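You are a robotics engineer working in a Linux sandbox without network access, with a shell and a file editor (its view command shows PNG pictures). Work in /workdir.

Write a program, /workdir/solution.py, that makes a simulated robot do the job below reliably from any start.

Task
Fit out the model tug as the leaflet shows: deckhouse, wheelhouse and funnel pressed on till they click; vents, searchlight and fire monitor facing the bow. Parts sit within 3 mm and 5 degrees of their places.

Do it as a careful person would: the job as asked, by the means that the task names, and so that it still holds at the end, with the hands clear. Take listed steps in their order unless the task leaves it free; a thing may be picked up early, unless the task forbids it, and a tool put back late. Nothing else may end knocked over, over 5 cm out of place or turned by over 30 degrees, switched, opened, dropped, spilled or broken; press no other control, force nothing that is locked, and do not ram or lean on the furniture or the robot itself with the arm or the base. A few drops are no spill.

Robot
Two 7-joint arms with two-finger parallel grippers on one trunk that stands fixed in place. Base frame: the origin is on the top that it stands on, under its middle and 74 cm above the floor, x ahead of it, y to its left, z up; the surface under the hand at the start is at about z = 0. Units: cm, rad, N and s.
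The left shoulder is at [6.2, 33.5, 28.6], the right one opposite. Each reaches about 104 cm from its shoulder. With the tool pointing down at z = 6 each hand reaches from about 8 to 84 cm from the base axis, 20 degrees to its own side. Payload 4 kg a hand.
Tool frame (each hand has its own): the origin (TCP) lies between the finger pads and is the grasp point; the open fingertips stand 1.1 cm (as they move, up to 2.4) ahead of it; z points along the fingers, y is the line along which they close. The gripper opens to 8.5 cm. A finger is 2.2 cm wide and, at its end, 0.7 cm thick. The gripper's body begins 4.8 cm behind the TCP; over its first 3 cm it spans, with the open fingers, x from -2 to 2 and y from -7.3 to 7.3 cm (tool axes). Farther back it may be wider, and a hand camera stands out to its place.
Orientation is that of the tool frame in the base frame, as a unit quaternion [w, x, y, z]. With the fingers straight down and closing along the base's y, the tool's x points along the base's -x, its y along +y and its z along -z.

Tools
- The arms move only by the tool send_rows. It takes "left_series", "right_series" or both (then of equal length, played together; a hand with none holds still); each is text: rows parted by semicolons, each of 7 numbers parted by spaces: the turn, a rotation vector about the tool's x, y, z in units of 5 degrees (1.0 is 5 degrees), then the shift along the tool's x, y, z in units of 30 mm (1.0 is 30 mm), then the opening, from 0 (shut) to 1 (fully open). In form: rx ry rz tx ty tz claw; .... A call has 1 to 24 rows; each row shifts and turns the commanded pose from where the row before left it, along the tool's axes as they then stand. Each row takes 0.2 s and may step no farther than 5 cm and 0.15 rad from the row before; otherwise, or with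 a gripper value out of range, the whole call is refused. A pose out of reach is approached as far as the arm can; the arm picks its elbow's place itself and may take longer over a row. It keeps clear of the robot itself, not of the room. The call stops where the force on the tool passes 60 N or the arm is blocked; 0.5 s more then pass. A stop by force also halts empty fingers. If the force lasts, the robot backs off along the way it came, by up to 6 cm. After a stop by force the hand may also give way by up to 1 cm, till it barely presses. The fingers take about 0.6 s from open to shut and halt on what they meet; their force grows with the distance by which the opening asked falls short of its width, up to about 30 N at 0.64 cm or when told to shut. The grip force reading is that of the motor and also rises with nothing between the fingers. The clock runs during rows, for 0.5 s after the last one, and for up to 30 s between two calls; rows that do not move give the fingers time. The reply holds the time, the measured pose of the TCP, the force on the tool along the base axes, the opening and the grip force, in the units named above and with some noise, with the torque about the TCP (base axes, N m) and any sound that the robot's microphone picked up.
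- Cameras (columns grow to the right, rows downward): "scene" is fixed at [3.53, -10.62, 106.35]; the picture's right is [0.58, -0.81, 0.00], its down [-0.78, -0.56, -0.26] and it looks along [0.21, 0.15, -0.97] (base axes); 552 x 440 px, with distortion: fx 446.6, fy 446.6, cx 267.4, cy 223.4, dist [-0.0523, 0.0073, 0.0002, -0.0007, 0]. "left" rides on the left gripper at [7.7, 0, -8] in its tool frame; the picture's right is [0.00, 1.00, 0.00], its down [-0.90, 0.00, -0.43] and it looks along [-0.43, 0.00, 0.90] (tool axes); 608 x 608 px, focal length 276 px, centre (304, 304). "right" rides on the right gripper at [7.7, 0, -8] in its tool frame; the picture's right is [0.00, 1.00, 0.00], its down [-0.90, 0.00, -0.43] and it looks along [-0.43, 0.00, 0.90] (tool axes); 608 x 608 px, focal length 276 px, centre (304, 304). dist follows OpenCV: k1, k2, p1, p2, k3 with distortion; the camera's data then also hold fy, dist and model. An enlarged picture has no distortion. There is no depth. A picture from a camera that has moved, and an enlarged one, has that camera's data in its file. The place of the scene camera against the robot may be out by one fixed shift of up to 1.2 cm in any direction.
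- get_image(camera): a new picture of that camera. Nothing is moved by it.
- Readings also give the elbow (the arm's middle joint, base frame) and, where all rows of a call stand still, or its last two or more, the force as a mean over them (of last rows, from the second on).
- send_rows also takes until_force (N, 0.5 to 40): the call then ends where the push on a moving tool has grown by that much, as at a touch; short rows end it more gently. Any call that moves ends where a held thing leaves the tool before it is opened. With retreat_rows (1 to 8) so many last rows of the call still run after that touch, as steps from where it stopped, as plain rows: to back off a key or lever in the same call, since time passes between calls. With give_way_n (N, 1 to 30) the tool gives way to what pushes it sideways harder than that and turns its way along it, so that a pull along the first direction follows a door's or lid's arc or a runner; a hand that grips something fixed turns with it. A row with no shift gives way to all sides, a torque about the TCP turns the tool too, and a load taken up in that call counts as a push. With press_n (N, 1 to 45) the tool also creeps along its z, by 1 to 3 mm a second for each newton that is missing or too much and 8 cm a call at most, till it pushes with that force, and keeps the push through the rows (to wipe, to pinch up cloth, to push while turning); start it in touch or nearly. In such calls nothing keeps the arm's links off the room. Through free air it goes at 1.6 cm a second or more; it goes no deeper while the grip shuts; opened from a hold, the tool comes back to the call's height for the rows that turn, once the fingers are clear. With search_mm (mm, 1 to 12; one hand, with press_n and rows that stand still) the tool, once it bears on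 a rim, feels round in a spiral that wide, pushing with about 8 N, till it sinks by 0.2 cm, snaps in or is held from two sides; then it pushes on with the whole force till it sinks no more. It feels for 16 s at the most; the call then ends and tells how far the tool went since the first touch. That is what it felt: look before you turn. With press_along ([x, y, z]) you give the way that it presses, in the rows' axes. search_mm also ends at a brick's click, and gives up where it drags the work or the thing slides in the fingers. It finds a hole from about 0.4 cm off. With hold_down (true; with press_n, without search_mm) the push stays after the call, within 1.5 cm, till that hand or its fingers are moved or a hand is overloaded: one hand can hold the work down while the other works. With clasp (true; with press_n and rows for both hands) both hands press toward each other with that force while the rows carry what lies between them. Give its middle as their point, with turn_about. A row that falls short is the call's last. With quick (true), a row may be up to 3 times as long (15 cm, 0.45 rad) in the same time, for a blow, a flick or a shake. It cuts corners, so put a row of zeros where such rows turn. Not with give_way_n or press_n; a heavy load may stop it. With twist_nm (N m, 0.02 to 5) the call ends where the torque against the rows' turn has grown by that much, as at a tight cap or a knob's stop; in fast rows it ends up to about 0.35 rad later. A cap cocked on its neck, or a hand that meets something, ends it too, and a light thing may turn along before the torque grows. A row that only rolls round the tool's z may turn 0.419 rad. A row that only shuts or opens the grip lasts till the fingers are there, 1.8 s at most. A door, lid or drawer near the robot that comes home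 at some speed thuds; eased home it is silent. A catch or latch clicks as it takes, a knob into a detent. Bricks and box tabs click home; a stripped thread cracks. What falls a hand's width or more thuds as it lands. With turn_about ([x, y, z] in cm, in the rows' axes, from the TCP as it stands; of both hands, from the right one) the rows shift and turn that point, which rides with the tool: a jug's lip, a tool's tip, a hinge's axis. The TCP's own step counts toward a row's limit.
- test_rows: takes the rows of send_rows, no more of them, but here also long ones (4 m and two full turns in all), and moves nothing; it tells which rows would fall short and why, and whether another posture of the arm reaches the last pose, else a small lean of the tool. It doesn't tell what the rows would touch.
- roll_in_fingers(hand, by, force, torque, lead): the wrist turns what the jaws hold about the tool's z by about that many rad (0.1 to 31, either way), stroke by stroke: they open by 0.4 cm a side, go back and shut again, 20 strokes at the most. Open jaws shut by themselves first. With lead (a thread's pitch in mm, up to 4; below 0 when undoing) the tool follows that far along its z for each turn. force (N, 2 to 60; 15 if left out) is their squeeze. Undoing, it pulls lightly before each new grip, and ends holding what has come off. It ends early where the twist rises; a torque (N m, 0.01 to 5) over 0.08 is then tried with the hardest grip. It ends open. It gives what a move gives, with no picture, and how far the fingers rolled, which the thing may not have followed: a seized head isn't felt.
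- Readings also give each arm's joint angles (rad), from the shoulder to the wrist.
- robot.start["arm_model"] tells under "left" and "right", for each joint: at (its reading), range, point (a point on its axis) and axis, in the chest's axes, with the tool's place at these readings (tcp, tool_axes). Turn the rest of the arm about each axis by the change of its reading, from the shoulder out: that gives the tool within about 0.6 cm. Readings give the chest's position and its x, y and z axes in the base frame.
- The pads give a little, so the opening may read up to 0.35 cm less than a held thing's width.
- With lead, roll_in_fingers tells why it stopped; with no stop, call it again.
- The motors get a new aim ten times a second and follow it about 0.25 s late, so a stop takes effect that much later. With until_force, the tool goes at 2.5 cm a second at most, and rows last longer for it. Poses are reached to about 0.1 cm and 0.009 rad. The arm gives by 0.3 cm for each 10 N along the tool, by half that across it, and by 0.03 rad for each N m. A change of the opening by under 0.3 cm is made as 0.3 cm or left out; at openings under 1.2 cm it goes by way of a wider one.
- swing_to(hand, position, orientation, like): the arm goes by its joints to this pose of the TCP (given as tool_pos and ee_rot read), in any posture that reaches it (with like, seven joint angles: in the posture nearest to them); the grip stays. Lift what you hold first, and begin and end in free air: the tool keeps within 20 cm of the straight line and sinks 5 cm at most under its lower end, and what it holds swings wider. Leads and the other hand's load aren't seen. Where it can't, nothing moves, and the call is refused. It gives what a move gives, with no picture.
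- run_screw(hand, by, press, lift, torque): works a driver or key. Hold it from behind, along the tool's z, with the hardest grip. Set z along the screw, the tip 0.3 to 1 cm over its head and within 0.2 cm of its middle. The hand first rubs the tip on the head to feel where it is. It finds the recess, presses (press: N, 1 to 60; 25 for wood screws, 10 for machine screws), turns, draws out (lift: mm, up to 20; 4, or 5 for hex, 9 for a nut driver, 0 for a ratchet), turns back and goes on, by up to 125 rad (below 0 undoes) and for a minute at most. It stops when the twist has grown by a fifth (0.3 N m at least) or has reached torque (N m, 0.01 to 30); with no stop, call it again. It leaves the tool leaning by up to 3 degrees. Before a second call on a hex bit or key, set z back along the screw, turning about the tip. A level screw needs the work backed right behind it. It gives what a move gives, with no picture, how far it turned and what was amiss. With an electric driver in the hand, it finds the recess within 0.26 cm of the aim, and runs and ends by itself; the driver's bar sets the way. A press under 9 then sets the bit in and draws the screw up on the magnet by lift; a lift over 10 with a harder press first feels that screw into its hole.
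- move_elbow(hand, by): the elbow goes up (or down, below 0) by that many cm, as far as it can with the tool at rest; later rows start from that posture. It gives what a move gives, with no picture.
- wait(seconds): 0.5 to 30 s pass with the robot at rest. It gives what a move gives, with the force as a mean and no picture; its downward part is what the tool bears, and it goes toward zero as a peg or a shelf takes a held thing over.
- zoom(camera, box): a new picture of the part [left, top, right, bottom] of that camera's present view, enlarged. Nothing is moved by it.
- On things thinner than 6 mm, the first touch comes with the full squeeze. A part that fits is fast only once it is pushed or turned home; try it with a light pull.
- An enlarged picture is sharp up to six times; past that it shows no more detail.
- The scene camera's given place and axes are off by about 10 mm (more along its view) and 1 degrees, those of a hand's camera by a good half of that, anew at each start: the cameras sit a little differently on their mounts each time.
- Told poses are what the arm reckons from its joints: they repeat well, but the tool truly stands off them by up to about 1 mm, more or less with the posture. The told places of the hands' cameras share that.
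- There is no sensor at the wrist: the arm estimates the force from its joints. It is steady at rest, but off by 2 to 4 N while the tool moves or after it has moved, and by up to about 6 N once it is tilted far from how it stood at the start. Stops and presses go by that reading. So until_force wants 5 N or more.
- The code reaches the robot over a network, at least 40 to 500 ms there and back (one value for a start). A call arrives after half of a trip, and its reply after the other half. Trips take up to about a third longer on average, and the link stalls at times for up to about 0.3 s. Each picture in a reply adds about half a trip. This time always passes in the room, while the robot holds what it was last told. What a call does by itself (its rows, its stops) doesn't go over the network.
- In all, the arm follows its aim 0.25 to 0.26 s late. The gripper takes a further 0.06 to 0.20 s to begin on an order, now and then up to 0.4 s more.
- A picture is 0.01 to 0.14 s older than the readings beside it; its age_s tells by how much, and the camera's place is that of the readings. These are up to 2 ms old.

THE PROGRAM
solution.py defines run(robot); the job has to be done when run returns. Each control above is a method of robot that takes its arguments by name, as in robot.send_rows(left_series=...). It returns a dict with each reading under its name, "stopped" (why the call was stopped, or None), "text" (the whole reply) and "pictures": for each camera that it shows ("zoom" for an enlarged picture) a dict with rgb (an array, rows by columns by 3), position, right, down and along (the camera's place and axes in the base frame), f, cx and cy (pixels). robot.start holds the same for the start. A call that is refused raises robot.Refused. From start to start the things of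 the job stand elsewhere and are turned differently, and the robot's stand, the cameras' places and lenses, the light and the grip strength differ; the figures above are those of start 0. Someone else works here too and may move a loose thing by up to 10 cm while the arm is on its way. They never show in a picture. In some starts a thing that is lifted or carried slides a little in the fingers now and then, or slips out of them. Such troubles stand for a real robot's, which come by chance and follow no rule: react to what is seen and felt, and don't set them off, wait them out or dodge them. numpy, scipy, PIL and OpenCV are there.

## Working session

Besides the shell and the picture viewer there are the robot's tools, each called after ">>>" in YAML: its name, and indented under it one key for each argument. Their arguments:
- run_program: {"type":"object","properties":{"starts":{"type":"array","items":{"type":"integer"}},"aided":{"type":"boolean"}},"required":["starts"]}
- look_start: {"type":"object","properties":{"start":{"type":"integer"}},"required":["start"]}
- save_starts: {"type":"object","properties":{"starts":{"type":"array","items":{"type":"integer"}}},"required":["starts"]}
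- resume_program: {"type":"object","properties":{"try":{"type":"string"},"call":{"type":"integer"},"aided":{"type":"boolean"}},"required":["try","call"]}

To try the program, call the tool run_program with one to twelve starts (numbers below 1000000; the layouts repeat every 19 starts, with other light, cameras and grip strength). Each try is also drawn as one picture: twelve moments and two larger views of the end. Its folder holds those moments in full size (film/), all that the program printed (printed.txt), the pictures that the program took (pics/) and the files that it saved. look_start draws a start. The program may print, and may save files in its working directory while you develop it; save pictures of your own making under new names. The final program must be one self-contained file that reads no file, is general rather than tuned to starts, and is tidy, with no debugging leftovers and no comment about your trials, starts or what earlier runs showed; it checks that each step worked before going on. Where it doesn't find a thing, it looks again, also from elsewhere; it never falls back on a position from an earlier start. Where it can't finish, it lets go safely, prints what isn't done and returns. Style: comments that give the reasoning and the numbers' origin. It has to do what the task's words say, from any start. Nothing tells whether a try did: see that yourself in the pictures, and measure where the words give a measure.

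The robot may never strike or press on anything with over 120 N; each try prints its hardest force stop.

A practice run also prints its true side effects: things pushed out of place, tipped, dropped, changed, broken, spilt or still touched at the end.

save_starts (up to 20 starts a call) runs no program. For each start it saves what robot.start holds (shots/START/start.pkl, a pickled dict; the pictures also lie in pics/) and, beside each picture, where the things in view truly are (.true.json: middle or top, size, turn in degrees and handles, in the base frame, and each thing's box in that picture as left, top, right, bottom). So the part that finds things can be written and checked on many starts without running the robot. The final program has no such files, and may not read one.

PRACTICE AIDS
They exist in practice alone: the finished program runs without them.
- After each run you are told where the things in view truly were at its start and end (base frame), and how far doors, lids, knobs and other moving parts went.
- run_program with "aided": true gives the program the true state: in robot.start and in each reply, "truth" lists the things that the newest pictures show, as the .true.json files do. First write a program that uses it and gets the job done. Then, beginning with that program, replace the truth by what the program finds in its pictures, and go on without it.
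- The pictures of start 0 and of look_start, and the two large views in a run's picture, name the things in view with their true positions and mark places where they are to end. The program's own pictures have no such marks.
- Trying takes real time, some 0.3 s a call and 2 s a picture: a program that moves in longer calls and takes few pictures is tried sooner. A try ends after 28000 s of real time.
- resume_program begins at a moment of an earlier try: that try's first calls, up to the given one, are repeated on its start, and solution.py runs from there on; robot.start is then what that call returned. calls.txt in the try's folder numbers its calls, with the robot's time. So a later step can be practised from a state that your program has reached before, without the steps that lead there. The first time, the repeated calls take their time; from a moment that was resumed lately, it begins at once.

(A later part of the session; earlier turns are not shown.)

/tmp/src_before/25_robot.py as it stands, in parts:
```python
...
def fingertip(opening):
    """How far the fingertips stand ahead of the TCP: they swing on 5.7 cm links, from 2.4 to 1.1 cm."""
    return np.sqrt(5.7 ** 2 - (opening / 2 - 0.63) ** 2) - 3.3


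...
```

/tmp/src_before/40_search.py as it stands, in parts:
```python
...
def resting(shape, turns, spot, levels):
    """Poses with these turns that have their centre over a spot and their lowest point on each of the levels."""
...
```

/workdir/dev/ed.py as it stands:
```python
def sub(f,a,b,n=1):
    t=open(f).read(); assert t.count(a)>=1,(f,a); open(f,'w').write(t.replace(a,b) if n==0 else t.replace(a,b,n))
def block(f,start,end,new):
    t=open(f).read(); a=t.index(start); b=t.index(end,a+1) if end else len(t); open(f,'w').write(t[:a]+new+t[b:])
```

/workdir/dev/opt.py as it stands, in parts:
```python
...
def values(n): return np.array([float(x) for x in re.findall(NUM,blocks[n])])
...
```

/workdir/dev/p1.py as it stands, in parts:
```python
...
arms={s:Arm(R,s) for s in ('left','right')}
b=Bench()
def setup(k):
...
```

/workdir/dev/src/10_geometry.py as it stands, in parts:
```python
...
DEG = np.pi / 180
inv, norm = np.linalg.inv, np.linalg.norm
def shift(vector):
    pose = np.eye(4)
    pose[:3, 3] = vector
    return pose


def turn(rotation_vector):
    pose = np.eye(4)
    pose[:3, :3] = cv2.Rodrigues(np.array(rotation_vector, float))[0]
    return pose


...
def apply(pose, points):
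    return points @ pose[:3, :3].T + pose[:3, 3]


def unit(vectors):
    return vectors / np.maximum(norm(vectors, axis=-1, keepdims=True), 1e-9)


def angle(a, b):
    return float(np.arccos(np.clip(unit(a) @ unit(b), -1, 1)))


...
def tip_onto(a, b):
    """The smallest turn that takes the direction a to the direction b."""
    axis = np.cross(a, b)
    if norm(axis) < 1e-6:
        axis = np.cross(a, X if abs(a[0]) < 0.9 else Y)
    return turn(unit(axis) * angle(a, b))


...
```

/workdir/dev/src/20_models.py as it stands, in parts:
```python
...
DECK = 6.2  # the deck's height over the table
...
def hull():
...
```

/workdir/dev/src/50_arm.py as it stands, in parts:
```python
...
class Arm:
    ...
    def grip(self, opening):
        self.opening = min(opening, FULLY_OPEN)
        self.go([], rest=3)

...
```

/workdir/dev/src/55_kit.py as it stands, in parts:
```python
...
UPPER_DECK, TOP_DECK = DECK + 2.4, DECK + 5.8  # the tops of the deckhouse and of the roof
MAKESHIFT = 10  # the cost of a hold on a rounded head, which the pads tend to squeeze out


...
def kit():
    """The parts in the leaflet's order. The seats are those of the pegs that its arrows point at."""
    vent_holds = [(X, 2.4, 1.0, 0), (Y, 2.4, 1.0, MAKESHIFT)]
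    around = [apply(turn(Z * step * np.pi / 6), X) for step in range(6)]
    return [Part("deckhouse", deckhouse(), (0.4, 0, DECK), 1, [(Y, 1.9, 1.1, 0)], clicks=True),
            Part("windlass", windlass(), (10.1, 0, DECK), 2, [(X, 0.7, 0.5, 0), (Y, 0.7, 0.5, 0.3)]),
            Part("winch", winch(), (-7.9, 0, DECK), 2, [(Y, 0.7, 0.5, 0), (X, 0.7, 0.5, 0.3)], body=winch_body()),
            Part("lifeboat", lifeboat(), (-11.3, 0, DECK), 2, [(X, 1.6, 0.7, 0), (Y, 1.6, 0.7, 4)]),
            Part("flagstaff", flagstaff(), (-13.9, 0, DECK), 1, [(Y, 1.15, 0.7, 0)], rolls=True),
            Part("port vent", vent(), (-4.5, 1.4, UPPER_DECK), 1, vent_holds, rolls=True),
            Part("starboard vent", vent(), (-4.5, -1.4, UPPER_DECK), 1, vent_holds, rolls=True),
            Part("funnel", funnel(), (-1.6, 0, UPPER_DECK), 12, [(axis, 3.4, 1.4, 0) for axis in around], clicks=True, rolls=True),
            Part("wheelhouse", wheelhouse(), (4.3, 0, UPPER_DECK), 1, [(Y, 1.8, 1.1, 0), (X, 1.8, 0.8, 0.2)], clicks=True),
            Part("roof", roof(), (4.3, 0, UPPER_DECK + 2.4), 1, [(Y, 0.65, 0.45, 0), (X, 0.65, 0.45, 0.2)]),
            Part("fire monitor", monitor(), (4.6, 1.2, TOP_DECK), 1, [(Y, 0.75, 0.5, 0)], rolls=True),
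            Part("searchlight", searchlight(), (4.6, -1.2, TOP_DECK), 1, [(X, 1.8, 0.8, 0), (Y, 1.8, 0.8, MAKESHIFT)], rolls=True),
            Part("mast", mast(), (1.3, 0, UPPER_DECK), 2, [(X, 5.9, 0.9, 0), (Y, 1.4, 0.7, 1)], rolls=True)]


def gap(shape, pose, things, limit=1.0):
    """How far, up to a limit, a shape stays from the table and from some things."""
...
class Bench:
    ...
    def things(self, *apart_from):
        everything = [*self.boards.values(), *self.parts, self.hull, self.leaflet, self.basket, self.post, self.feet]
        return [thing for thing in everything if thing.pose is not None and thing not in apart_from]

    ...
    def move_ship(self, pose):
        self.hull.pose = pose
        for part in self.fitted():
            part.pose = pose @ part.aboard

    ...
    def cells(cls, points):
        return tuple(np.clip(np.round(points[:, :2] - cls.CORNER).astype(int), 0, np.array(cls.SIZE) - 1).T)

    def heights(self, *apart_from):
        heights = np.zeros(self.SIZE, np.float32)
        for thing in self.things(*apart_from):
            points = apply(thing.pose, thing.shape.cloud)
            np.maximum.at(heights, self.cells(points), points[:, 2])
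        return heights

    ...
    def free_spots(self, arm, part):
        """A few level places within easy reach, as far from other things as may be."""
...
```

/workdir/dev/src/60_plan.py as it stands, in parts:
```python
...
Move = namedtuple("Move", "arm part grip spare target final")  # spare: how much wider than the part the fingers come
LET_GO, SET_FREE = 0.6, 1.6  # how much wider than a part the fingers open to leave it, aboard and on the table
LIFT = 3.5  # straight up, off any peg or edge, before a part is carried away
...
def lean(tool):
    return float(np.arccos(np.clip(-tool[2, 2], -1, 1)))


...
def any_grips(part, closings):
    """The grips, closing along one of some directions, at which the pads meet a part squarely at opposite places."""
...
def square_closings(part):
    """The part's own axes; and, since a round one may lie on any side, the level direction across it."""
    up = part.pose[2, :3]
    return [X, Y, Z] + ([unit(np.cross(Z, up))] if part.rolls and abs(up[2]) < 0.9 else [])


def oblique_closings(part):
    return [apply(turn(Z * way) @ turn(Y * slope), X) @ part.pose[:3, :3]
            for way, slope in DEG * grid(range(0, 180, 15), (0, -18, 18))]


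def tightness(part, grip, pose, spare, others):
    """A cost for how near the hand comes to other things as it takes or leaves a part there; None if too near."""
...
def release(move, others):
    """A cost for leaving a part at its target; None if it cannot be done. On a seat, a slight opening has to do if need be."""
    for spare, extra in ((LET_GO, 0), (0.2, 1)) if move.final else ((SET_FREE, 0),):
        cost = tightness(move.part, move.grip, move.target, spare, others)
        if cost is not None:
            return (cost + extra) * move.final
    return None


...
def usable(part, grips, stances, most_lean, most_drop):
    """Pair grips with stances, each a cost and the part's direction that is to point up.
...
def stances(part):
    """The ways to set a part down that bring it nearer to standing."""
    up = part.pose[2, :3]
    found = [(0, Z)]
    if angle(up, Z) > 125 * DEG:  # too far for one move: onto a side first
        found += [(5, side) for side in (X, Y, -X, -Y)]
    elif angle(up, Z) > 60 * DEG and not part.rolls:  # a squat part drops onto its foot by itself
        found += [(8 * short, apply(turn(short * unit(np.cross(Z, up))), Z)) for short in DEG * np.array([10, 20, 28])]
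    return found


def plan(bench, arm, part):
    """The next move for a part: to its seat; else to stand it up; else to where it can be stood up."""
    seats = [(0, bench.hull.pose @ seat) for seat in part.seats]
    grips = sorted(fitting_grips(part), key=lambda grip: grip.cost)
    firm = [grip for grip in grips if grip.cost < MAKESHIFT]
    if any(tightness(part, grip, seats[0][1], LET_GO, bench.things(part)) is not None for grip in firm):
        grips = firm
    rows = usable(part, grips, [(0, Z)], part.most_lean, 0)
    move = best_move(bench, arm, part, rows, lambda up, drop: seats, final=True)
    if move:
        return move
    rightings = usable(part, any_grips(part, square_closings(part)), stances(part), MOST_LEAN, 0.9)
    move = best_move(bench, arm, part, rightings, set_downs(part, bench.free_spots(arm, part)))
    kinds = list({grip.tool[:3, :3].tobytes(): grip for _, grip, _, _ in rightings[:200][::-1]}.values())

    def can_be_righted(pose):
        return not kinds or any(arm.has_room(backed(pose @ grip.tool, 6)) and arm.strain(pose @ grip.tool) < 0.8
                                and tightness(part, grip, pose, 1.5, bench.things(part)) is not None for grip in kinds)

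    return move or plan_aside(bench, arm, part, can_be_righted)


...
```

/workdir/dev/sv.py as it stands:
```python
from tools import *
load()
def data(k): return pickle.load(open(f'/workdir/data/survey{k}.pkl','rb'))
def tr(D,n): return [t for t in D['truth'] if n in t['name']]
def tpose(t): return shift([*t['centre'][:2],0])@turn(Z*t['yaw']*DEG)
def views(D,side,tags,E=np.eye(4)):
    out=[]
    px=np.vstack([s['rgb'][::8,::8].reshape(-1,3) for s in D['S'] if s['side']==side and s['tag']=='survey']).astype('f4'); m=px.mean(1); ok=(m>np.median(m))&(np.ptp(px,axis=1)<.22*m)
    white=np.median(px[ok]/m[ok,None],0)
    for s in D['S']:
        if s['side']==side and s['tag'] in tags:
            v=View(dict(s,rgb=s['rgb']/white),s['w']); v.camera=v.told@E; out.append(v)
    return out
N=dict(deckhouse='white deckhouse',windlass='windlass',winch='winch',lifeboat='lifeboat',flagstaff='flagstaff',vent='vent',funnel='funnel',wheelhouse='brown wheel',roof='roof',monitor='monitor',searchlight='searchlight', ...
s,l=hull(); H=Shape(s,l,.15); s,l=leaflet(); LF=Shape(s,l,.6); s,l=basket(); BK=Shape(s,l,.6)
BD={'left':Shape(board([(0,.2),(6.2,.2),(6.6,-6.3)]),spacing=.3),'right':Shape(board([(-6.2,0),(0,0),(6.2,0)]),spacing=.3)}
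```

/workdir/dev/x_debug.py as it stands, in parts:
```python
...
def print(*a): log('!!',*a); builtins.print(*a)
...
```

>>> run_program:
  starts: [246,255,260,256,228,233]
  aided: true

```text
start 246: the program ran to its end; ended at 2198 s after 1735 calls; force stops 0; side effects: none; picture: runs/020_start246/film.png
truly, at the start (base frame, cm): tug hull on its plinth middle [21.9, 3.2, 3.8], turned 25.0 degrees; wheelhouse roof middle [40.2, -30.1, 1.8], turned 50.0 degrees; brass searchlight middle [35.6, -15.6, 2.1], turned 45.0 degrees; red fire monitor middle [34.2, -25.5, 2.2], turned 75.0 degrees; yellow mast middle [22.1, -41.9, 0.5], turned 26.0 degrees; cowl vent middle [30.1, 28.3, 2.5], turned -143.0 degrees; cowl vent middle [27.1, 20.4, 0.6], turned 38.0 degrees; green anchor windlass middle [30.1, -24.4, 1.9], turned -22.0 degrees; blue towing winch middle [17.6, 38.3, 2.0], turned -138.0 degrees; orange lifeboat middle [17.2, 26.5, 0.9], turned -177.0 degrees; flagstaff middle [23.6, 26.1, 3.6], turned -90.0 degrees; white deckhouse middle [41.9, 32.9, 2.4], turned 38.0 degrees; brown wheelhouse middle [18.0, -15.8, 2.2], turned -77.0 degrees; yellow funnel middle [42.7, 17.9, 1.3], turned -157.0 degrees; tug leaflet middle [55.3, -3.0, 13.3], turned -89.0 degrees; wheelhouse board middle [29.8, -25.0, 0.8], turned -90.0 degrees
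truly, at the end (base frame, cm): tug hull on its plinth middle [21.9, 3.2, 3.8], turned 25.0 degrees; wheelhouse roof middle [26.0, 5.2, 11.9], turned 26.0 degrees; brass searchlight middle [26.9, 4.2, 13.2], turned 25.0 degrees; red fire monitor middle [26.2, 6.6, 13.3], turned 26.0 degrees; yellow mast middle [23.2, 3.8, 13.6], turned 26.0 degrees; cowl vent middle [18.6, 0.1, 10.2], turned 25.0 degrees; cowl vent middle [17.4, 2.6, 10.2], turned 25.0 degrees; green anchor windlass middle [31.1, 7.6, 7.2], turned 25.0 degrees; blue towing winch middle [14.9, -0.1, 7.6], turned 25.0 degrees; orange lifeboat middle [11.8, -1.6, 7.3], turned -155.0 degrees; flagstaff middle [8.8, -3.0, 8.9], turned 26.0 degrees; white deckhouse middle [22.4, 3.4, 7.8], turned 25.0 degrees; brown wheelhouse middle [25.9, 5.1, 10.1], turned 25.0 degrees; yellow funnel middle [20.6, 2.6, 10.9], turned 160.0 degrees; deckhouse board middle [29.8, 32.0, 0.8], turned -90.0 degrees; wheelhouse board middle [29.8, -25.0, 0.8], turned -90.0 degrees
The deckhouse has slid in the fingers.
FAULT hull0
Setback: the ship is not where it was.
The deckhouse has slid in the fingers.
The deckhouse has slid in the fingers.
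FAULT pressdeckhouse
Setback: the winch slipped out of the fingers.
The winch has slid in the fingers.
FAULT board
The lifeboat has slid in the fingers.
The flagstaff has slid in the fingers.
FAULT along
Setback: the ship is not where it was.
The port vent has slid in the fingers.
FAULT pressfunnel
The wheelhouse has slid in the fingers.
FAULT presswheelhouse
FAULT hull3
Setback: the ship is not where it was.
The mast has slid in the fingers.
The mast has slid in the fingers.
The mast has slid in the fingers.
The tug is fitted out.
off: ['searchlight [ 0.3 -0.  -0. ] y0 t0']
3143s real, cpu 363, 295 MB, elbow -47

start 255: the program ran to its end; ended at 2509 s after 1649 calls; force stops 0; side effects: none; picture: runs/020_start255/film.png
truly, at the start (base frame, cm): tug hull on its plinth middle [29.0, 2.1, 3.8], turned -179.0 degrees; wheelhouse roof middle [46.4, -27.6, 1.7], turned 52.0 degrees; brass searchlight middle [38.9, -32.3, 2.1], turned 12.0 degrees; red fire monitor middle [21.6, -20.2, 0.4], turned -87.0 degrees; yellow mast middle [34.3, -21.2, 5.9], turned -75.0 degrees; cowl vent middle [37.1, 36.1, 2.5], turned -23.0 degrees; cowl vent middle [42.5, 20.3, 0.6], turned 15.0 degrees; green anchor windlass middle [34.5, -33.2, 1.9], turned 27.0 degrees; blue towing winch middle [22.9, 26.1, 2.0], turned 94.0 degrees; orange lifeboat middle [24.3, 40.5, 2.0], turned 109.0 degrees; flagstaff middle [28.6, 26.1, 3.6], turned -90.0 degrees; white deckhouse middle [46.0, 30.4, 2.5], turned 17.0 degrees; brown wheelhouse middle [42.4, -17.1, 2.4], turned 51.0 degrees; yellow funnel middle [25.0, 33.0, 3.2], turned -130.0 degrees; tug leaflet middle [59.9, -0.4, 13.3], turned -86.0 degrees; wheelhouse board middle [34.8, -25.0, 0.8], turned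 -90.0 degrees
truly, at the end (base frame, cm): tug hull on its plinth middle [29.2, 2.1, 3.8], turned -179.0 degrees; wheelhouse roof middle [24.7, 2.1, 11.9], turned -179.0 degrees; brass searchlight middle [24.3, 3.3, 13.2], turned -179.0 degrees; red fire monitor middle [23.9, 0.8, 13.3], turned -179.0 degrees; yellow mast middle [27.8, 2.1, 13.6], turned 0.0 degrees; cowl vent middle [33.5, 3.6, 10.2], turned -179.0 degrees; cowl vent middle [33.6, 0.8, 10.2], turned -179.0 degrees; green anchor windlass middle [19.0, 2.0, 7.2], turned -180.0 degrees; blue towing winch middle [37.0, 2.2, 7.6], turned 1.0 degrees; orange lifeboat middle [40.4, 2.3, 7.3], turned -179.0 degrees; flagstaff middle [43.6, 2.3, 8.9], turned -180.0 degrees; white deckhouse middle [28.7, 2.1, 7.8], turned -179.0 degrees; brown wheelhouse middle [24.8, 2.1, 10.1], turned -179.0 degrees; yellow funnel middle [30.7, 2.2, 10.9], turned -137.0 degrees; deckhouse board middle [34.8, 32.0, 0.8], turned -90.0 degrees; wheelhouse board middle [34.8, -25.0, 0.8], turned -90.0 degrees
The deckhouse has slid in the fingers.
FAULT hull0
Setback: the ship is not where it was.
The deckhouse has slid in the fingers.
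FAULT pressdeckhouse
FAULT board
FAULT along
Setback: the ship is not where it was.
FAULT pressfunnel
FAULT presswheelhouse
The roof has slid in the fingers.
FAULT hull3
Setback: the ship is not where it was.
The fire monitor has slid in the fingers.
The fire monitor has slid in the fingers.
The tug is fitted out.
off: []
3098s real, cpu 257, 284 MB, elbow -43

start 260: the program ran to its end; ended at 1786 s after 1487 calls; force stops 0; side effects: none; picture: runs/020_start260/film.png
truly, at the start (base frame, cm): tug hull on its plinth middle [25.3, 12.5, 3.8], turned 158.0 degrees; wheelhouse roof middle [39.2, -28.1, 1.8], turned 2.0 degrees; brass searchlight middle [29.5, -15.8, 2.1], turned -27.0 degrees; red fire monitor middle [33.6, -30.7, 1.3], turned -176.0 degrees; yellow mast middle [24.0, -29.4, 5.9], turned -168.0 degrees; cowl vent middle [29.6, 40.7, 2.5], turned 25.0 degrees; cowl vent middle [20.0, 26.2, 1.6], turned 110.0 degrees; green anchor windlass middle [19.2, -16.7, 1.9], turned 10.0 degrees; blue towing winch middle [28.5, 45.9, 2.3], turned 81.0 degrees; orange lifeboat middle [35.1, 29.9, 2.0], turned 76.0 degrees; flagstaff middle [23.6, 31.1, 3.6], turned -90.0 degrees; white deckhouse middle [39.2, 39.8, 2.5], turned -171.0 degrees; brown wheelhouse middle [37.1, -16.8, 2.4], turned 11.0 degrees; yellow funnel middle [34.7, 46.4, 3.2], turned -92.0 degrees; tug leaflet middle [55.8, 4.4, 13.3], turned -92.0 degrees; wheelhouse board middle [29.8, -20.0, 0.8], turned -90.0 degrees
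truly, at the end (base frame, cm): tug hull on its plinth middle [25.3, 12.5, 3.8], turned 158.0 degrees; wheelhouse roof middle [21.2, 14.2, 11.9], turned 156.0 degrees; brass searchlight middle [21.3, 15.4, 13.2], turned 158.0 degrees; red fire monitor middle [19.9, 13.4, 13.3], turned 156.0 degrees; yellow mast middle [24.0, 13.0, 13.6], turned -22.0 degrees; cowl vent middle [29.9, 12.1, 10.2], turned 159.0 degrees; cowl vent middle [28.8, 9.6, 10.2], turned 159.0 degrees; green anchor windlass middle [15.9, 16.3, 7.2], turned -22.0 degrees; blue towing winch middle [32.5, 9.5, 7.6], turned 158.0 degrees; orange lifeboat middle [35.7, 8.2, 7.3], turned -22.0 degrees; flagstaff middle [38.7, 7.0, 8.9], turned 158.0 degrees; white deckhouse middle [24.8, 12.7, 7.8], turned 158.0 degrees; brown wheelhouse middle [21.2, 14.1, 10.1], turned 158.0 degrees; yellow funnel middle [26.7, 11.9, 10.9], turned -16.0 degrees; deckhouse board middle [29.8, 37.0, 0.8], turned -90.0 degrees; wheelhouse board middle [29.8, -20.0, 0.8], turned -90.0 degrees
FAULT hull0
Setback: the ship is not where it was.
FAULT pressdeckhouse
FAULT board
FAULT along
Setback: the ship is not where it was.
FAULT pressfunnel
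FAULT presswheelhouse
FAULT hull3
Setback: the ship is not where it was.
The tug is fitted out.
off: []
2522s real, cpu 249, 285 MB, elbow -44

start 256: the program ran to its end; ended at 2523 s after 1606 calls; force stops 0; side effects: none; picture: runs/020_start256/film.png
truly, at the start (base frame, cm): tug hull on its plinth middle [29.6, -5.0, 3.8], turned 145.0 degrees; wheelhouse roof middle [26.9, -29.3, 1.8], turned -171.0 degrees; brass searchlight middle [30.2, -39.7, 2.1], turned -67.0 degrees; red fire monitor middle [44.7, -32.8, 2.2], turned 107.0 degrees; yellow mast middle [40.1, -33.9, 5.9], turned -32.0 degrees; cowl vent middle [36.5, 29.0, 2.5], turned -177.0 degrees; cowl vent middle [23.4, 26.4, 2.5], turned -153.0 degrees; green anchor windlass middle [30.3, -35.1, 1.9], turned 26.0 degrees; blue towing winch middle [23.8, 17.2, 2.3], turned 56.0 degrees; orange lifeboat middle [29.6, 32.9, 2.0], turned -152.0 degrees; flagstaff middle [28.3, 20.6, 3.6], turned -88.0 degrees; white deckhouse middle [41.2, 17.3, 2.5], turned -85.0 degrees; brown wheelhouse middle [38.3, -40.3, 2.4], turned 101.0 degrees; yellow funnel middle [43.0, 30.9, 3.2], turned 39.0 degrees; tug leaflet middle [61.5, 5.4, 13.3], turned -91.0 degrees; deckhouse board middle [34.3, 26.8, 0.8], turned -88.0 degrees
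truly, at the end (base frame, cm): tug hull on its plinth middle [29.6, -5.0, 3.8], turned 145.0 degrees; wheelhouse roof middle [25.9, -2.4, 11.9], turned 144.0 degrees; brass searchlight middle [26.4, -1.3, 13.2], turned 145.0 degrees; red fire monitor middle [31.0, -24.0, 2.2], turned 29.0 degrees; yellow mast middle [28.4, -4.2, 13.6], turned -34.0 degrees; cowl vent middle [32.3, -8.6, 10.2], turned 145.0 degrees; cowl vent middle [33.9, -6.3, 10.2], turned 145.0 degrees; green anchor windlass middle [21.2, 0.9, 7.2], turned 145.0 degrees; blue towing winch middle [36.0, -9.4, 7.6], turned -35.0 degrees; orange lifeboat middle [38.8, -11.4, 7.3], turned 145.0 degrees; flagstaff middle [41.5, -13.3, 8.9], turned 145.0 degrees; white deckhouse middle [29.2, -4.7, 7.8], turned 145.0 degrees; brown wheelhouse middle [26.0, -2.5, 10.1], turned 145.0 degrees; yellow funnel middle [30.8, -5.8, 10.9], turned 1.0 degrees; blue t-shirt middle [35.9, 55.1, 3.9], its own corners (two of the hem, then the upper outer ends) [[27.8, 55.6, 0.6], [35.4, 57.4, 0.5], [37.5, 45.3, 0.5], [29.8, 62.4, 0.7]], the middle of its top edge [45.1, 49.8, 0.6], 17% lying open; wheelhouse board middle [34.8, -31.5, 0.8], turned -89.0 degrees
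The deckhouse has slid in the fingers.
FAULT pressdeckhouse
FAULT hull1
Setback: the ship is not where it was.
The funnel has slid in the fingers.
FAULT pressfunnel
FAULT presswheelhouse
FAULT hull3
Setback: the ship is not where it was.
The searchlight has slid in the fingers.
The mast has slid in the fingers.
FAULT hull2
The fire monitor does not sit right.
Stopped: too many tries.
Not fitted: fire monitor.
off: ['fire monitor [-17.2  13.6 -11.1] y-116 t0']
3135s real, cpu 295, 449 MB, elbow -51

start 228: the program ran to its end; ended at 1726 s after 1441 calls; force stops 0; side effects: none; picture: runs/020_start228/film.png
truly, at the start (base frame, cm): tug hull on its plinth middle [22.8, 0.5, 3.8], turned 6.0 degrees; wheelhouse roof middle [36.4, -39.3, 1.8], turned 180.0 degrees; brass searchlight middle [18.3, -19.1, 1.2], turned 98.0 degrees; red fire monitor middle [37.8, -20.0, 2.2], turned 83.0 degrees; yellow mast middle [31.9, -19.3, 5.0], turned 76.0 degrees; cowl vent middle [28.5, 36.7, 2.5], turned -46.0 degrees; cowl vent middle [18.9, 31.2, 2.5], turned -27.0 degrees; green anchor windlass middle [15.8, -24.0, 0.9], turned 14.0 degrees; blue towing winch middle [33.2, 12.4, 1.2], turned -101.0 degrees; orange lifeboat middle [39.6, 15.7, 1.5], turned 13.0 degrees; flagstaff middle [23.6, 21.1, 3.6], turned -90.0 degrees; white deckhouse middle [37.7, 27.9, 2.5], turned 77.0 degrees; brown wheelhouse middle [26.3, -36.3, 2.4], turned -136.0 degrees; yellow funnel middle [22.1, 25.6, 3.2], turned -102.0 degrees; tug leaflet middle [57.4, -6.0, 13.3], turned -92.0 degrees; deckhouse board middle [29.8, 27.0, 0.8], turned -90.0 degrees
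truly, at the end (base frame, cm): tug hull on its plinth middle [22.8, 0.4, 3.8], turned 5.0 degrees; wheelhouse roof middle [27.3, 0.7, 11.9], turned 5.0 degrees; brass searchlight middle [27.8, -0.5, 13.2], turned 5.0 degrees; red fire monitor middle [28.0, 2.0, 13.3], turned 5.0 degrees; yellow mast middle [24.2, 0.5, 13.6], turned -175.0 degrees; cowl vent middle [18.4, 1.4, 10.2], turned 5.0 degrees; cowl vent middle [18.6, -1.4, 10.2], turned 5.0 degrees; green anchor windlass middle [33.0, 1.3, 7.2], turned -175.0 degrees; blue towing winch middle [15.1, -0.3, 7.6], turned -175.0 degrees; orange lifeboat middle [11.7, -0.7, 7.3], turned 5.0 degrees; flagstaff middle [8.4, -0.9, 8.9], turned 4.0 degrees; white deckhouse middle [23.3, 0.4, 7.8], turned 5.0 degrees; brown wheelhouse middle [27.2, 0.7, 10.1], turned 5.0 degrees; yellow funnel middle [21.3, 0.2, 10.9], turned -69.0 degrees; blue t-shirt middle [30.9, 55.1, 3.9], its own corners (two of the hem, then the upper outer ends) [[22.8, 55.6, 0.6], [30.4, 57.4, 0.5], [32.5, 45.3, 0.5], [24.8, 62.4, 0.7]], the middle of its top edge [40.1, 49.9, 0.6], 17% lying open; wheelhouse board middle [29.8, -30.0, 0.8], turned -90.0 degrees
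FAULT pressdeckhouse
The winch has slid in the fingers.
FAULT hull1
Setback: the ship is not where it was.
The starboard vent has slid in the fingers.
FAULT pressfunnel
FAULT presswheelhouse
FAULT hull3
Setback: the ship is not where it was.
The roof has slid in the fingers.
FAULT hull2
The tug is fitted out.
off: []
2423s real, cpu 255, 289 MB, elbow -46

start 233: the program ran to its end; ended at 1930 s after 1702 calls; force stops 0; side effects: none; picture: runs/020_start233/film.png
truly, at the start (base frame, cm): tug hull on its plinth middle [29.9, 1.2, 3.8], turned -9.0 degrees; wheelhouse roof middle [46.1, -40.1, 1.6], turned 94.0 degrees; brass searchlight middle [45.0, -29.8, 2.1], turned 58.0 degrees; red fire monitor middle [30.7, -33.9, 2.2], turned -20.0 degrees; yellow mast middle [38.4, -47.0, 0.5], turned -41.0 degrees; cowl vent middle [21.6, 17.7, 0.6], turned -175.0 degrees; cowl vent middle [40.7, 36.5, 2.5], turned -44.0 degrees; green anchor windlass middle [27.4, -26.1, 1.9], turned 13.0 degrees; blue towing winch middle [30.1, 34.7, 2.3], turned 73.0 degrees; orange lifeboat middle [36.1, 25.0, 2.0], turned 12.0 degrees; flagstaff middle [28.6, 21.1, 3.6], turned -90.0 degrees; white deckhouse middle [41.8, 17.2, 2.5], turned -91.0 degrees; brown wheelhouse middle [43.3, -24.5, 2.4], turned -19.0 degrees; yellow funnel middle [48.8, 35.8, 1.3], turned -80.0 degrees; wheelhouse board middle [34.4, -29.8, 0.8], turned -91.0 degrees; tug leaflet middle [59.7, 7.6, 13.3], turned -95.0 degrees
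truly, at the end (base frame, cm): tug hull on its plinth middle [29.9, 1.2, 3.8], turned -9.0 degrees; wheelhouse roof middle [34.4, 0.4, 11.9], turned -7.0 degrees; brass searchlight middle [34.6, -0.8, 13.2], turned -9.0 degrees; red fire monitor middle [35.3, 1.5, 13.3], turned -7.0 degrees; yellow mast middle [31.3, 0.9, 13.6], turned 170.0 degrees; cowl vent middle [25.4, 0.5, 10.2], turned -9.0 degrees; cowl vent middle [25.8, 3.2, 10.2], turned -9.0 degrees; green anchor windlass middle [40.0, -0.5, 7.2], turned -10.0 degrees; blue towing winch middle [22.2, 2.4, 7.6], turned 171.0 degrees; orange lifeboat middle [18.9, 3.0, 7.3], turned -10.0 degrees; flagstaff middle [15.6, 3.5, 8.9], turned -9.0 degrees; white deckhouse middle [30.4, 1.1, 7.8], turned -9.0 degrees; brown wheelhouse middle [34.2, 0.4, 10.1], turned -9.0 degrees; yellow funnel middle [28.4, 1.4, 10.9], turned -39.0 degrees; blue t-shirt middle [35.9, 55.1, 3.9], its own corners (two of the hem, then the upper outer ends) [[27.8, 55.6, 0.6], [35.4, 57.4, 0.5], [37.5, 45.3, 0.5], [29.8, 62.4, 0.7]], the middle of its top edge [45.1, 49.8, 0.6], 17% lying open; wheelhouse board middle [34.4, -29.9, 0.8], turned -91.0 degrees
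FAULT hull0
Setback: the ship is not where it was.
FAULT pressdeckhouse
FAULT board
FAULT along
Setback: the ship is not where it was.
FAULT pressfunnel
FAULT presswheelhouse
FAULT hull3
Setback: the ship is not where it was.
The roof has slid in the fingers.
The tug is fitted out.
off: ['searchlight [ 0.3 -0.  -0. ] y0 t0']
2794s real, cpu 292, 288 MB, elbow -42
```

```bash
cd /workdir/dev; rm -rf ../runs/020*/pics; ./lg 020_start256 | grep -v "others\|  ship\| ship " | sed -n '/PLAN fire/,$p' | cut -c1-165 | grep -v "FINAL" | head -64
```

```text
PLAN fire monitor right 3s at 2065s #992 final=True w=1.10 y=[0 1. 0.] tip=[0.08 0 0.46] lean 16->16 spare 1.5 take=[45.04 -33.83 3.67] leave=[25.51 -3.58 14.77]
 take fire monitor v[146] 5:90/90/100 c=[44.65 -32.69 2.16] t0 y107 TRUE d=[0 -0.1 0.] t0 y107
 go grip #1003 t=1626 p=[45.01 -33.83 3.71] F=[1. 0 3.] w=1.12 
 grip v147 81 82 [-0.06 0 0.02] [0 0 0.] w=1.12 t0 y107 TRUE d=[0.1 -0.2 0.] t0 y107
 grip v148 72 72 [0.01 0 0] [0 0 0] w=1.12 t0 y145 TRUE d=[0.1 -0.1 0.1] t0 y145
 grip v149 71 70 [0 0 0.] [0 0 0] w=1.12 t0 y145 TRUE d=[0.1 -0.1 0.] t0 y145
 trim 4 calls, left [0.02 -0.04 0.02] 0.0024
 go thread #1019 t=1656 until_force=6 p=[25.55 -3.64 14.78] F=[1. -1. 2.] w=1.12 row 12 touch
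 go press_down #1020 t=1658 press_n=10 p=[25.55 -3.64 14.77] F=[0 -3. 11.] w=1.12 
 thread True [-0.01 -0.02 -0.04]
 go grip #1021 t=1660 p=[25.55 -3.64 14.77] F=[1. -1. 2.] w=1.72 
 inspect fire monitor v[150, 151] 5:88/90/100 c=[24.59 -2.95 13.3] t0 y145 TRUE d=[0 0 0.] t0 y145
 SEATED fire monitor [0.01 0 0.04] [-0.2 0.4 0.]
 found searchlight v[152, 154] 4:77/85/100 low 0.97 c=[30.18 -39.75 2.2] t1 y-67 TRUE d=[0 0.1 -0.1] t0 y-67
PLAN searchlight right 3s at 2168s #1051 final=True w=1.38 y=[-1. 0 0.] tip=[0.04 0 1.] lean 0->0 spare 1.5 take=[30.16 -39.74 4.3] leave=[26.4 -1.3 15.4]
 take searchlight v[156] 5:93/91/100 c=[30.2 -39.73 2.13] t0 y-67 TRUE d=[0 0 0] t0 y-67
 go grip #1063 t=1720 p=[30.24 -39.74 4.21] F=[-1. 1. 0] w=1.28 
 grip v157 82 83 [0 0.02 0.] [0 0 0.] w=1.28 t0 y-68 TRUE d=[0 -0.1 0.] t0 y-67
!! The searchlight has slid in the fingers.
 grip v158 79 87 86 87 72 71 71 86 86 [0 0 0.29] [0 0.1 0.2] w=1.28 t0 y145 TRUE d=[0 0.1 0.] t0 y145
 grip v159 79 81 [0 0 0.] [0 0 0.] w=1.28 t0 y145 TRUE d=[0 0.1 0.] t0 y146
 trim 4 calls, left [0.06 -0.05 -0.02] 0.0084
 go thread #1079 t=1750 until_force=6 p=[26.37 -1.32 16.38] F=[2. -2. 2.] w=1.28 row 5 touch
 ** MOVED #1080 wheelhouse roof [25.9, -2.4, 11.9] y146 t0 -> [25.9, -2.4, 11.9] y143 t0
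 ** MOVED #1080 red fire monitor [24.6, -2.9, 13.3] y145 t0 -> [24.6, -2.9, 13.3] y142 t0
 go press_down #1080 t=1752 press_n=10 p=[26.34 -1.33 15.58] F=[1. -2. 13.] w=1.28 
 thread True [0 -0.01 -0.02]
 go grip #1081 t=1754 p=[26.33 -1.35 15.58] F=[1. 0 1.] w=2.0 
 inspect searchlight v[160, 161] 6:82/81/100 c=[26.41 -1.31 13.28] t1 y145 TRUE d=[0 0 -0.1] t0 y145
 SEATED searchlight [0.02 -0.01 0.05] [0 0.6 -0.2]
 found mast v[162, 164] 11:84/89/100 low 0.90 c=[40.08 -33.98 5.91] t0 y148 TRUE d=[0 0.1 0] t0 y-32
PLAN mast right 2s at 2278s #1107 final=True w=0.72 y=[-1. 0 0.] tip=[0 0 5.] lean 0->0 spare 1.5 take=[40.08 -33.98 8.29] leave=[28.44 -4.2 15.99]
 take mast v[166] 10:81/88/100 c=[40.08 -33.97 5.91] t0 y149 TRUE d=[0 0.1 0] t0 y-32
 go grip #1115 t=1802 p=[40.13 -33.98 8.31] F=[2. 0 1.] w=0.52 
 grip v167 71 70 [0 0.02 0.] [0 0 0.] w=0.52 t0 y148 TRUE d=[0 0.1 0] t1 y-32
!! The mast has slid in the fingers.
 grip v168 62 73 73 63 57 36 41 40 48 [0 -0.02 0.02] [0 -0.1 4.3] w=0.52 t0 y141 TRUE d=[0 0 -0.1] t0 y-39
 grip v169 71 72 [0 0 0] [0 0 0] w=0.52 t0 y145 TRUE d=[0 0.1 0.] t0 y-35
 trim 4 calls, left [0.04 -0.04 0.01] 0.0085
 go thread #1130 t=1833 until_force=6 p=[28.42 -4.18 16.03] F=[1. -1. 2.] w=0.52 row 11 touch
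 go press_down #1131 t=1835 press_n=10 p=[28.43 -4.17 16.03] F=[0 -2. 9.] w=0.52 
 thread True [-0.03 0.03 0.]
 go grip #1132 t=1837 p=[28.43 -4.17 16.03] F=[1. 0 2.] w=1.28 
!! FAULT hull2
 inspect mast v[179, 180] 14:85/87/95 c=[28.45 -4.18 13.64] t0 y146 TRUE d=[0 0 0] t0 y-34
 SEATED mast [0.01 0.01 0.03] [0 -0.1 0.7]
 inspect flagstaff v[181, 182] 6:85/95/100 c=[41.52 -13.29 8.99] t0 y145 TRUE d=[0 0 -0.1] t0 y145
 SEATED flagstaff [0.04 0 0.04] [0.1 -0.2 0.3]
 inspect port vent v[183, 184] 6:84/89/100 c=[32.39 -8.64 10.25] t0 y145 TRUE d=[-0.1 0 -0.1] t0 y145
 SEATED port vent [0.01 0.02 0.05] [-0.3 -0.1 -0.4]
 inspect starboard vent v[185, 186] 6:84/98/100 c=[33.96 -6.35 10.24] t0 y145 TRUE d=[-0.1 0 0] t0 y145
 SEATED starboard vent [0.01 0.01 0.03] [-0.3 0 0.2]
 inspect fire monitor v[187, 188] 5:87/87/100 c=[24.56 -2.86 13.32] t1 y142 TRUE d=[0 0 0] t0 y142
 SEATED fire monitor [0.01 0.06 0.06] [-0.3 0.5 -3.1]
!! The fire monitor does not sit right.
 found fire monitor v[189, 191] 5:87/87/100 low 12.03 c=[24.56 -2.89 13.29] t1 y142 TRUE d=[0 0 0.] t0 y142
PLAN fire monitor right 12s at 2565s #1254 final=False w=0.42 y=[0 -1. 0] tip=[1.86 0.01 1.29] lean 8->8 spare 1.5 take=[23.28 -1.91 15.65] leave=[32.4 -23.18 4.53]
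 take fire monitor v[193] 4:86/84/100 c=[24.61 -2.91 13.26] t0 y142 TRUE d=[0 0 0.] t0 y142
 go grip #1263 t=2033 p=[23.33 -1.97 15.66] F=[2. -1. 2.] w=0.6 
 grip v194 56 63 63 43 40 52 49 31 48 [0 -0.05 0.] [0 0 0] w=0.6 t0 y142 TRUE d=[0 0.1 0.1] t3 y144
 grip v195 51 54 54 22 41 38 21 19 40 [-0.01 -0.02 0.] [0 0 0.] w=0.6 t0 y30 TRUE d=[0.1 0 0.1] t3 y32
 go lay #1271 t=2052 until_force=5 p=[32.38 -23.21 4.51] F=[0 -2. 2.] w=0.6 row 14 touch
 go grip #1272 t=2054 p=[32.39 -23.21 4.51] F=[0 -2. 2.] w=2.2 
 found fire monitor v[196, 198] 5:88/92/100 low 0.99 c=[31.17 -24.03 2.25] t0 y33 TRUE d=[-0.1 0 0] t0 y33
```

```bash
cd /workdir/dev; cat > /tmp/e.py <<'E'
from ed import *
f='src/55_kit.py'
sub(f,"MAKESHIFT = 10  # the cost of a hold on a rounded head, which the pads tend to squeeze out\n","")
sub(f,"    vent_holds = [(X, 2.4, 1.0, 0), (Y, 2.4, 1.0, MAKESHIFT)]\n","")
sub(f,"vent_holds","[(X, 2.4, 1.0, 0)]",0)
sub(f,", (Y, 1.8, 0.8, MAKESHIFT)","")
f='src/60_plan.py'
block(f,"    firm = [grip","    rows = usable(part, grips",'''    if all(tightness(part, grip, seats[0][1], SLIGHT, bench.things(part)) is None for grip in grips):
        grips = any_grips(part, square_closings(part) + oblique_closings(part)[::3])  # later parts crowd the seat
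''')
sub(f,"((LET_GO, 0), (0.2, 1))","((LET_GO, 0), (SLIGHT, 1))")
sub(f,"LET_GO, SET_FREE = 0.6, 1.6  # how much wider than a part the fingers open to leave it, aboard and on the table","SLIGHT, LET_GO, SET_FREE = 0.2, 0.6, 1.6  # how much the fingers open to leave a part: at the least, aboard, and on the table")
E
PYTHONPATH=. python3 /tmp/e.py; cat > p2.py <<'E'
from p1 import *
for k in map(int,sys.argv[1:]):
    setup(k)
    for p in b.parts: p.aboard=p.seats[0]
    b.move_ship(b.hull.pose)
    for p in b.parts:
        if p.clicks or p.name=='roof': continue
        p.aboard=None; P=p.pose; p.pose=P@turn(Z*.08); t=time.time()
        for arm in arms.values():
            m=plan(b,arm,p)
            if m and m.final: break
        print(k,p.name,m and f"{m.final} w={m.grip.width:.2f} y={m.grip.tool[:3,1].round(2)} tip={apply(m.grip.tool,fingertip(m.grip.width)*Z).round(2)} lean {lean(m.target@m.grip.tool)/DEG:.0f} sp {m.spare}",f'{time.time()-t:.0f}s',flush=True)
        p.aboard=p.seats[0]; p.pose=P
E
export OMP_NUM_THREADS=1; (python3 p2.py 9 > /tmp/a.txt & python3 p2.py 0 >/tmp/b.txt; wait); cat /tmp/a.txt /tmp/b.txt
```

```text
9 windlass True w=3.00 y=[ 0. -1. -0.] tip=[-0.79 -0.    1.34] lean 0 sp 1.5 40s
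9 winch True w=3.58 y=[0. 1. 0.] tip=[0.  0.  0.4] lean 0 sp 0.9 2s
9 lifeboat True w=5.00 y=[0. 1. 0.] tip=[0.  0.  1.1] lean 0 sp 1.5 3s
9 flagstaff True w=1.08 y=[0. 1. 0.] tip=[-0.04  0.    0.85] lean 8 sp 1.5 3s
9 port vent True w=1.31 y=[1. 0. 0.] tip=[0.06 0.65 1.3 ] lean 8 sp 0.9 4s
9 starboard vent True w=1.31 y=[1. 0. 0.] tip=[ 0.06 -0.75  1.99] lean 8 sp 0.5 3s
9 fire monitor True w=0.41 y=[-0.  1.  0.] tip=[1.99 0.01 1.42] lean 0 sp 1.5 11s
9 searchlight True w=1.38 y=[-1. -0. -0.] tip=[0.04 0.15 1.27] lean 16 sp 1.5 2s
9 mast True w=0.72 y=[1. 0. 0.] tip=[0. 0. 5.] lean 0 sp 1.5 1s
0 windlass True w=3.00 y=[ 0. -1.  0.] tip=[-0.79 -0.    1.35] lean 0 sp 1.5 37s
0 winch True w=3.58 y=[0. 1. 0.] tip=[0.  0.  0.4] lean 0 sp 0.9 2s
0 lifeboat True w=5.00 y=[0. 1. 0.] tip=[0.  0.  1.1] lean 0 sp 1.5 4s
0 flagstaff True w=1.08 y=[ 0. -1. -0.] tip=[-0.04  0.    0.85] lean 8 sp 1.5 3s
0 port vent True w=1.31 y=[-1. -0.  0.] tip=[0.06 0.65 1.3 ] lean 8 sp 0.9 3s
0 starboard vent True w=1.31 y=[-1. -0. -0.] tip=[ 0.06 -0.75  1.99] lean 8 sp 0.5 3s
0 fire monitor True w=0.43 y=[ 0.08 -1.    0.  ] tip=[2.   0.07 1.42] lean 0 sp 1.5 11s
0 searchlight True w=1.38 y=[-1. -0. -0.] tip=[0.04 0.33 1.07] lean 24 sp 1.5 1s
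0 mast True w=0.72 y=[-1. -0.  0.] tip=[0. 0. 5.] lean 0 sp 1.5 0s
```

```bash
cd /workdir/dev; sed -n '/^def search(/,/^def search_upright/p;/^def resting/,/^def /p' src/40_search.py | head -60; grep -n "def \|cached_property" src/10_geometry.py | sed -n '14,50p' | cut -c1-110
```

```text
def resting(shape, turns, spot, levels):
    """Poses with these turns that have their centre over a spot and their lowest point on each of the levels."""
    poses = np.tile(np.eye(4), (len(levels), len(turns), 1, 1))
    poses[..., :3, :3] = turns
    poses[..., :2, 3] = spot[:2] - (turns @ shape.centre)[:, :2]
    poses[..., 2, 3] = np.array(levels)[:, None] - (turns[:, 2] @ shape.corners.T).min(1)
    return poses.reshape(-1, 4, 4)


def distinct(shape, poses, scores, apart, count):
def search(shape, views, spots, ground, count):
    """The likeliest few poses of a loose part that lies anyhow near one of the spots, from coarse to fine."""
    levels = sorted({0, *(level for _, level in ground)})

    def attempt(poses, cell, span):
        poses, scores = slide(shape, views, poses, cell, span)
        return poses, scores - 0.3 * np.maximum(np.abs(over_ground(shape, poses, ground)) - cell - 0.2, 0)

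    coarse = [attempt(resting(shape, ANY_TURN, spot, levels), shape.radius / 8, 7) for spot in spots]
    coarse.sort(key=lambda found: -found[1].max())
    fine = []
    for poses, scores in coarse[:3]:
        cell = shape.radius / 8
        if scores.max() > coarse[0][1].max() - 0.2:
            for swing, kept in ((0.2, 40), (0.12, 24), (0.07, 12)):
                best = distinct(shape, poses, scores, max(2 * cell, 0.2 * shape.radius), kept)
                cell = max(0.6 * cell, 0.06)
                turns = Rotation.from_rotvec(swing * SMALL_TURNS).as_matrix()
                poses, scores = attempt(np.vstack([resting(shape, turns @ pose[:3, :3], apply(pose, shape.centre), levels)
                                                   for pose in best]), cell, 2)
            fine.append((poses, scores))
    return distinct(shape, *map(np.concatenate, zip(*fine)), 0.4 * shape.radius, count)


def search_upright(shape, views, spot):
90:def sparse(points, cell):
98:def box(x, y, z, rounding=0.0):
107:def turned(profile, at=(0, 0, 0), axis=Z, sides=24):
114:def rod(start, end, radius, sides=24):
119:def both_sides(solids):
131:    def __init__(self, solids, lines=(), spacing=0.1):
159:    def _line_samples(self, starts, ends, normals):
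169:    def _edge_samples(self, hull):
176:    def _skin_samples(self, hull):
185:    def _planes_of(self, chosen):
189:    def distance(self, points, limit=3.0):
200:    def hides(self, points, eye, grow=-0.012):
217:    def outline(self, eye, count):
229:    def face(self, eye, count):
237:    @cached_property
238:    def templates(self):
```

```bash
cd /workdir/dev; cat > p3.py <<'E'
from p1 import *
def stable(p,rng):
    H=ConvexHull(p.shape.corners); c=p.shape.skin.mean(0); d=unit(rng.normal(size=3))
    for _ in range(300):
        t=unit(d+.04*rng.normal(size=(30,3))); t=np.vstack([t,d]); d=t[((p.shape.corners-c)@t.T).max(0).argmin()]
    return -d
rng=np.random.default_rng(int(sys.argv[1])); mode=sys.argv[2]; T0=time.time()
while time.time()-T0<float(sys.argv[3]):
    k=rng.integers(19); setup(k); i=rng.integers(13); p=b.parts[i]
    for q in b.parts[:i]: q.aboard=q.seats[0]
    b.move_ship(b.hull.pose)
    for _ in range(200):
        if mode=='near': loc=np.array([rng.uniform(-16,16),rng.uniform(-9,9),0])
        elif mode=='deck': loc=np.array([rng.uniform(-13,12),rng.uniform(-2.5,2.5),DECK]); loc[2]+=2.4*(i>0 and abs(loc[0]-.4)<5.5)
        c=apply(b.hull.pose,loc) if mode!='any' else p.centre*(1,1,0)+(loc:=np.append(rng.uniform(-8,8,2),0))
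        up=stable(p,rng); Rm=(turn(Z*rng.uniform(0,7))@tip_onto(up,Z))[:3,:3]
        lv=c[2] if mode=='deck' else .9*(.5<b.heights(p)[b.cells(c[None])][0]<1)
        p.pose=resting(p.shape,Rm[None],c,[lv])[0]
        if gap(p.shape,shift(.15*Z)@p.pose,b.things(p))>0.02: break
    else: continue
    line=f'{k} {p.name} {loc.round(1)} t{angle(up,Z)/DEG:.0f}'; t=time.time()
    for it in range(5):
        for arm in sorted(arms.values(),key=lambda a:norm(a.shoulder-p.centre)):
            if m:=plan(b,arm,p): break
        if m is None: line+=' NONE'; break
        line+=f' ({lean(p.pose@m.grip.tool)/DEG:.0f},{lean(m.target@m.grip.tool)/DEG:.0f})'
        if m.final: break
        p.pose=resting(p.shape,m.target[None,:3,:3],apply(m.target,p.shape.centre),[.9*(b.heights(p)[b.cells(m.target[None,:3,3])][0]>.5)])[0]
    else: line+=' LOOP'
    print(line,f'{time.time()-t:.0f}s',flush=True)
E
export OMP_NUM_THREADS=1; (timeout 570 python3 p3.py 1 near 480 > /tmp/a.txt 2>&1 & timeout 570 python3 p3.py 2 deck 480 >/tmp/b.txt 2>&1; wait); for f in /tmp/a.txt /tmp/b.txt; do wc -l $f; grep "NONE\|LOOP\|Error" $f; done
```

```text
46 /tmp/a.txt
6 fire monitor [-13.3   6.7   0. ] t90 NONE 19s
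17 flagstaff [-14.7  -4.9   0. ] t95 NONE 14s
3 mast [-1.9 -7.3  0. ] t93 NONE 16s
17 deckhouse [10.8 -6.8  0. ] t91 (1,1) (1,1) (1,1) (1,1) (1,1) LOOP 9s
4 deckhouse [14.2 -8.1  0. ] t90 (0,0) (0,0) (0,0) (0,0) (0,0) LOOP 6s
9 fire monitor [14.5  2.1  0. ] t90 NONE 25s
17 port vent [-14.9   2.    0. ] t90 NONE 38s
22 /tmp/b.txt
16 searchlight [-2.9 -2.4  8.6] t85 NONE 86s
14 starboard vent [ 8.  -0.7  6.2] t86 NONE 112s
```

```bash
cd /workdir/dev; sed -i 's/np.array(\[10, 20, 28\])/np.array([10, 20, 28, 42])/' src/60_plan.py; cat > p4.py <<'E'
from p1 import *
rng=np.random.default_rng(0)
def stable(p,d):
    c=p.shape.skin.mean(0); d=-d
    for _ in range(400):
        t=unit(d+.02*rng.normal(size=(30,3))); t=np.vstack([t,d]); d=t[((p.shape.corners-c)@t.T).max(0).argmin()]
    return -d
for i in map(int,sys.argv[1:]):
  seen=[]
  for up0 in (X,-X,Y,-Z):
    setup(16); p=b.parts[i]; up=stable(p,up0*1.)
    if any(angle(up,u)<.2 for u in seen+[Z]): continue
    seen.append(up)
    for q in b.parts[:i]: q.aboard=q.seats[0]
    b.move_ship(b.hull.pose); arm=arms[p.side]; c=b.free_spots(arm,p)[0]
    p.pose=resting(p.shape,tip_onto(up,Z)[None,:3,:3],c,[c[2]])[0]
    line=f'{p.name} {up.round(1)}'; t=time.time()
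    for it in range(6):
        m=plan(b,arm,p)
        if m is None: line+=' NONE'; break
        line+=f" ({'xyz'[np.abs(m.grip.tool[:3,1]).argmax()]}{lean(p.pose@m.grip.tool)/DEG:.0f},{lean(m.target@m.grip.tool)/DEG:.0f})"
        if m.final: break
        u=stable(p,m.target[2,:3]); line+=f'<{angle(m.target[2,:3],Z)/DEG:.0f}:{angle(u,Z)/DEG:.0f}>'
        p.pose=resting(p.shape,(tip_onto(m.target[:3,:3]@u,Z)@m.target)[None,:3,:3],apply(m.target,p.shape.centre),[.9*(b.heights(p)[b.cells(m.target[None,:3,3])][0]>.5)])[0]
    else: line+=' LOOP'
    print(line,f'{time.time()-t:.0f}s',flush=True)
E
export OMP_NUM_THREADS=1; (timeout 570 python3 p4.py 0 1 2 3 4 5 > /tmp/a.txt 2>&1 & timeout 570 python3 p4.py 7 8 9 10 11 12 >/tmp/b.txt 2>&1; wait); cat /tmp/a.txt /tmp/b.txt | sed 's/  */ /g'
```

```text
deckhouse [1. 0. 0.] (y40,50)<0:0> (y0,0) 4s
deckhouse [-1. -0. -0.] (y24,56)<10:0> (y0,0) 3s
deckhouse [-0. 1. -0.] (z0,48)<42:0> (y0,0) 2s
deckhouse [ 0. 0. -1.] (y32,58)<90:90> (y56,34)<0:0> (y0,0) 5s
windlass [1. 0. 0.] (y16,46)<28:0> (x0,0) 3s
windlass [-1. -0. -0.] (y48,42)<0:0> (x0,0) 2s
windlass [-0. 1. 0.] (x48,41)<0:0> (x0,0) 2s
windlass [-0. -0. -1.] (y48,42)<90:90> (y40,40)<10:0> (x0,0) 6s
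winch [ 0.9 0. -0.3] (y24,44)<42:0> (y0,0) 3s
winch [-0.9 -0. -0.3] (y24,44)<42:0> (y0,0) 3s
winch [ 0. 1. -0.] (x56,36)<0:0> (y0,0) 3s
lifeboat [1. 0. 0.2] (y0,51)<28:0> (x0,0) 11s
lifeboat [-1. 0. 0.2] (y24,55)<0:0> (x0,0) 18s
lifeboat [-0.3 -0. -0.9] (y32,39)<90:79> (y40,39)<0:0> (x0,0) 12s
flagstaff [ 0.1 1. -0.1] (x48,47)<0:0> (y8,8) 6s
port vent [1. 0. 0.] (z0,0)<90:90> (y48,42)<0:0> (x0,0) 5s
port vent [-1. 0. 0.1] (y48,38)<0:0> (x0,0) 1s
port vent [0.2 1. 0. ] (x48,42)<0:0> (x0,0) 3s
port vent [ 0.6 0.8 -0. ] (x48,42)<0:0> (x0,0) 1s
funnel [ 1. -0.1 -0. ] (y0,0)<90:90> (y41,50)<0:0> (y0,0) 16s
funnel [-1. -0.1 -0. ] (y48,42)<0:0> (x0,0) 3s
funnel [-0.1 1. -0. ] (x41,50)<0:0> (x0,0) 3s
funnel [-0. -0. -1.] (y48,42)<90:90> (y41,50)<0:0> (y0,0) 5s
wheelhouse [1. 0. 0.] (y16,46)<28:0> (y0,0) 3s
wheelhouse [-1. -0. -0.] (y48,42)<0:0> (y0,0) 3s
wheelhouse [-0. 1. 0.] (x48,42)<0:0> (x0,0) 3s
wheelhouse [-0. -0. -1.] (y48,42)<90:90> (y56,34)<0:0> (x0,0) 7s
roof [1. 0. 0.] (y16,54)<20:0> (y0,0) 2s
roof [-1. -0. -0.] (y32,48)<10:0> (y0,0) 2s
roof [0. 1. 0.] (x32,48)<10:0> (y0,0) 3s
roof [ 0.3 -0. -0.9] (y16,54)<90:90> (y32,48)<10:0> (y0,0) 5s
fire monitor [ 1. -0.1 -0. ] NONE 49s
fire monitor [-0.2 -1. -0. ] (x56,34)<0:0> (y0,0) 3s
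fire monitor [-0.2 1. -0. ] (x40,50)<0:0> (y0,0) 2s
searchlight [ 1. -0. 0.1] NONE 63s
searchlight [-1. -0. 0.1] (y40,44)<0:0> (x0,0) 1s
searchlight [0.1 1. 0. ] (x40,48)<0:0> (x0,0) 1s
mast [ 1. -0.1 -0.1] NONE 47s
mast [-1. -0.1 -0.1] (y48,45)<0:0> (x0,0) 1s
```

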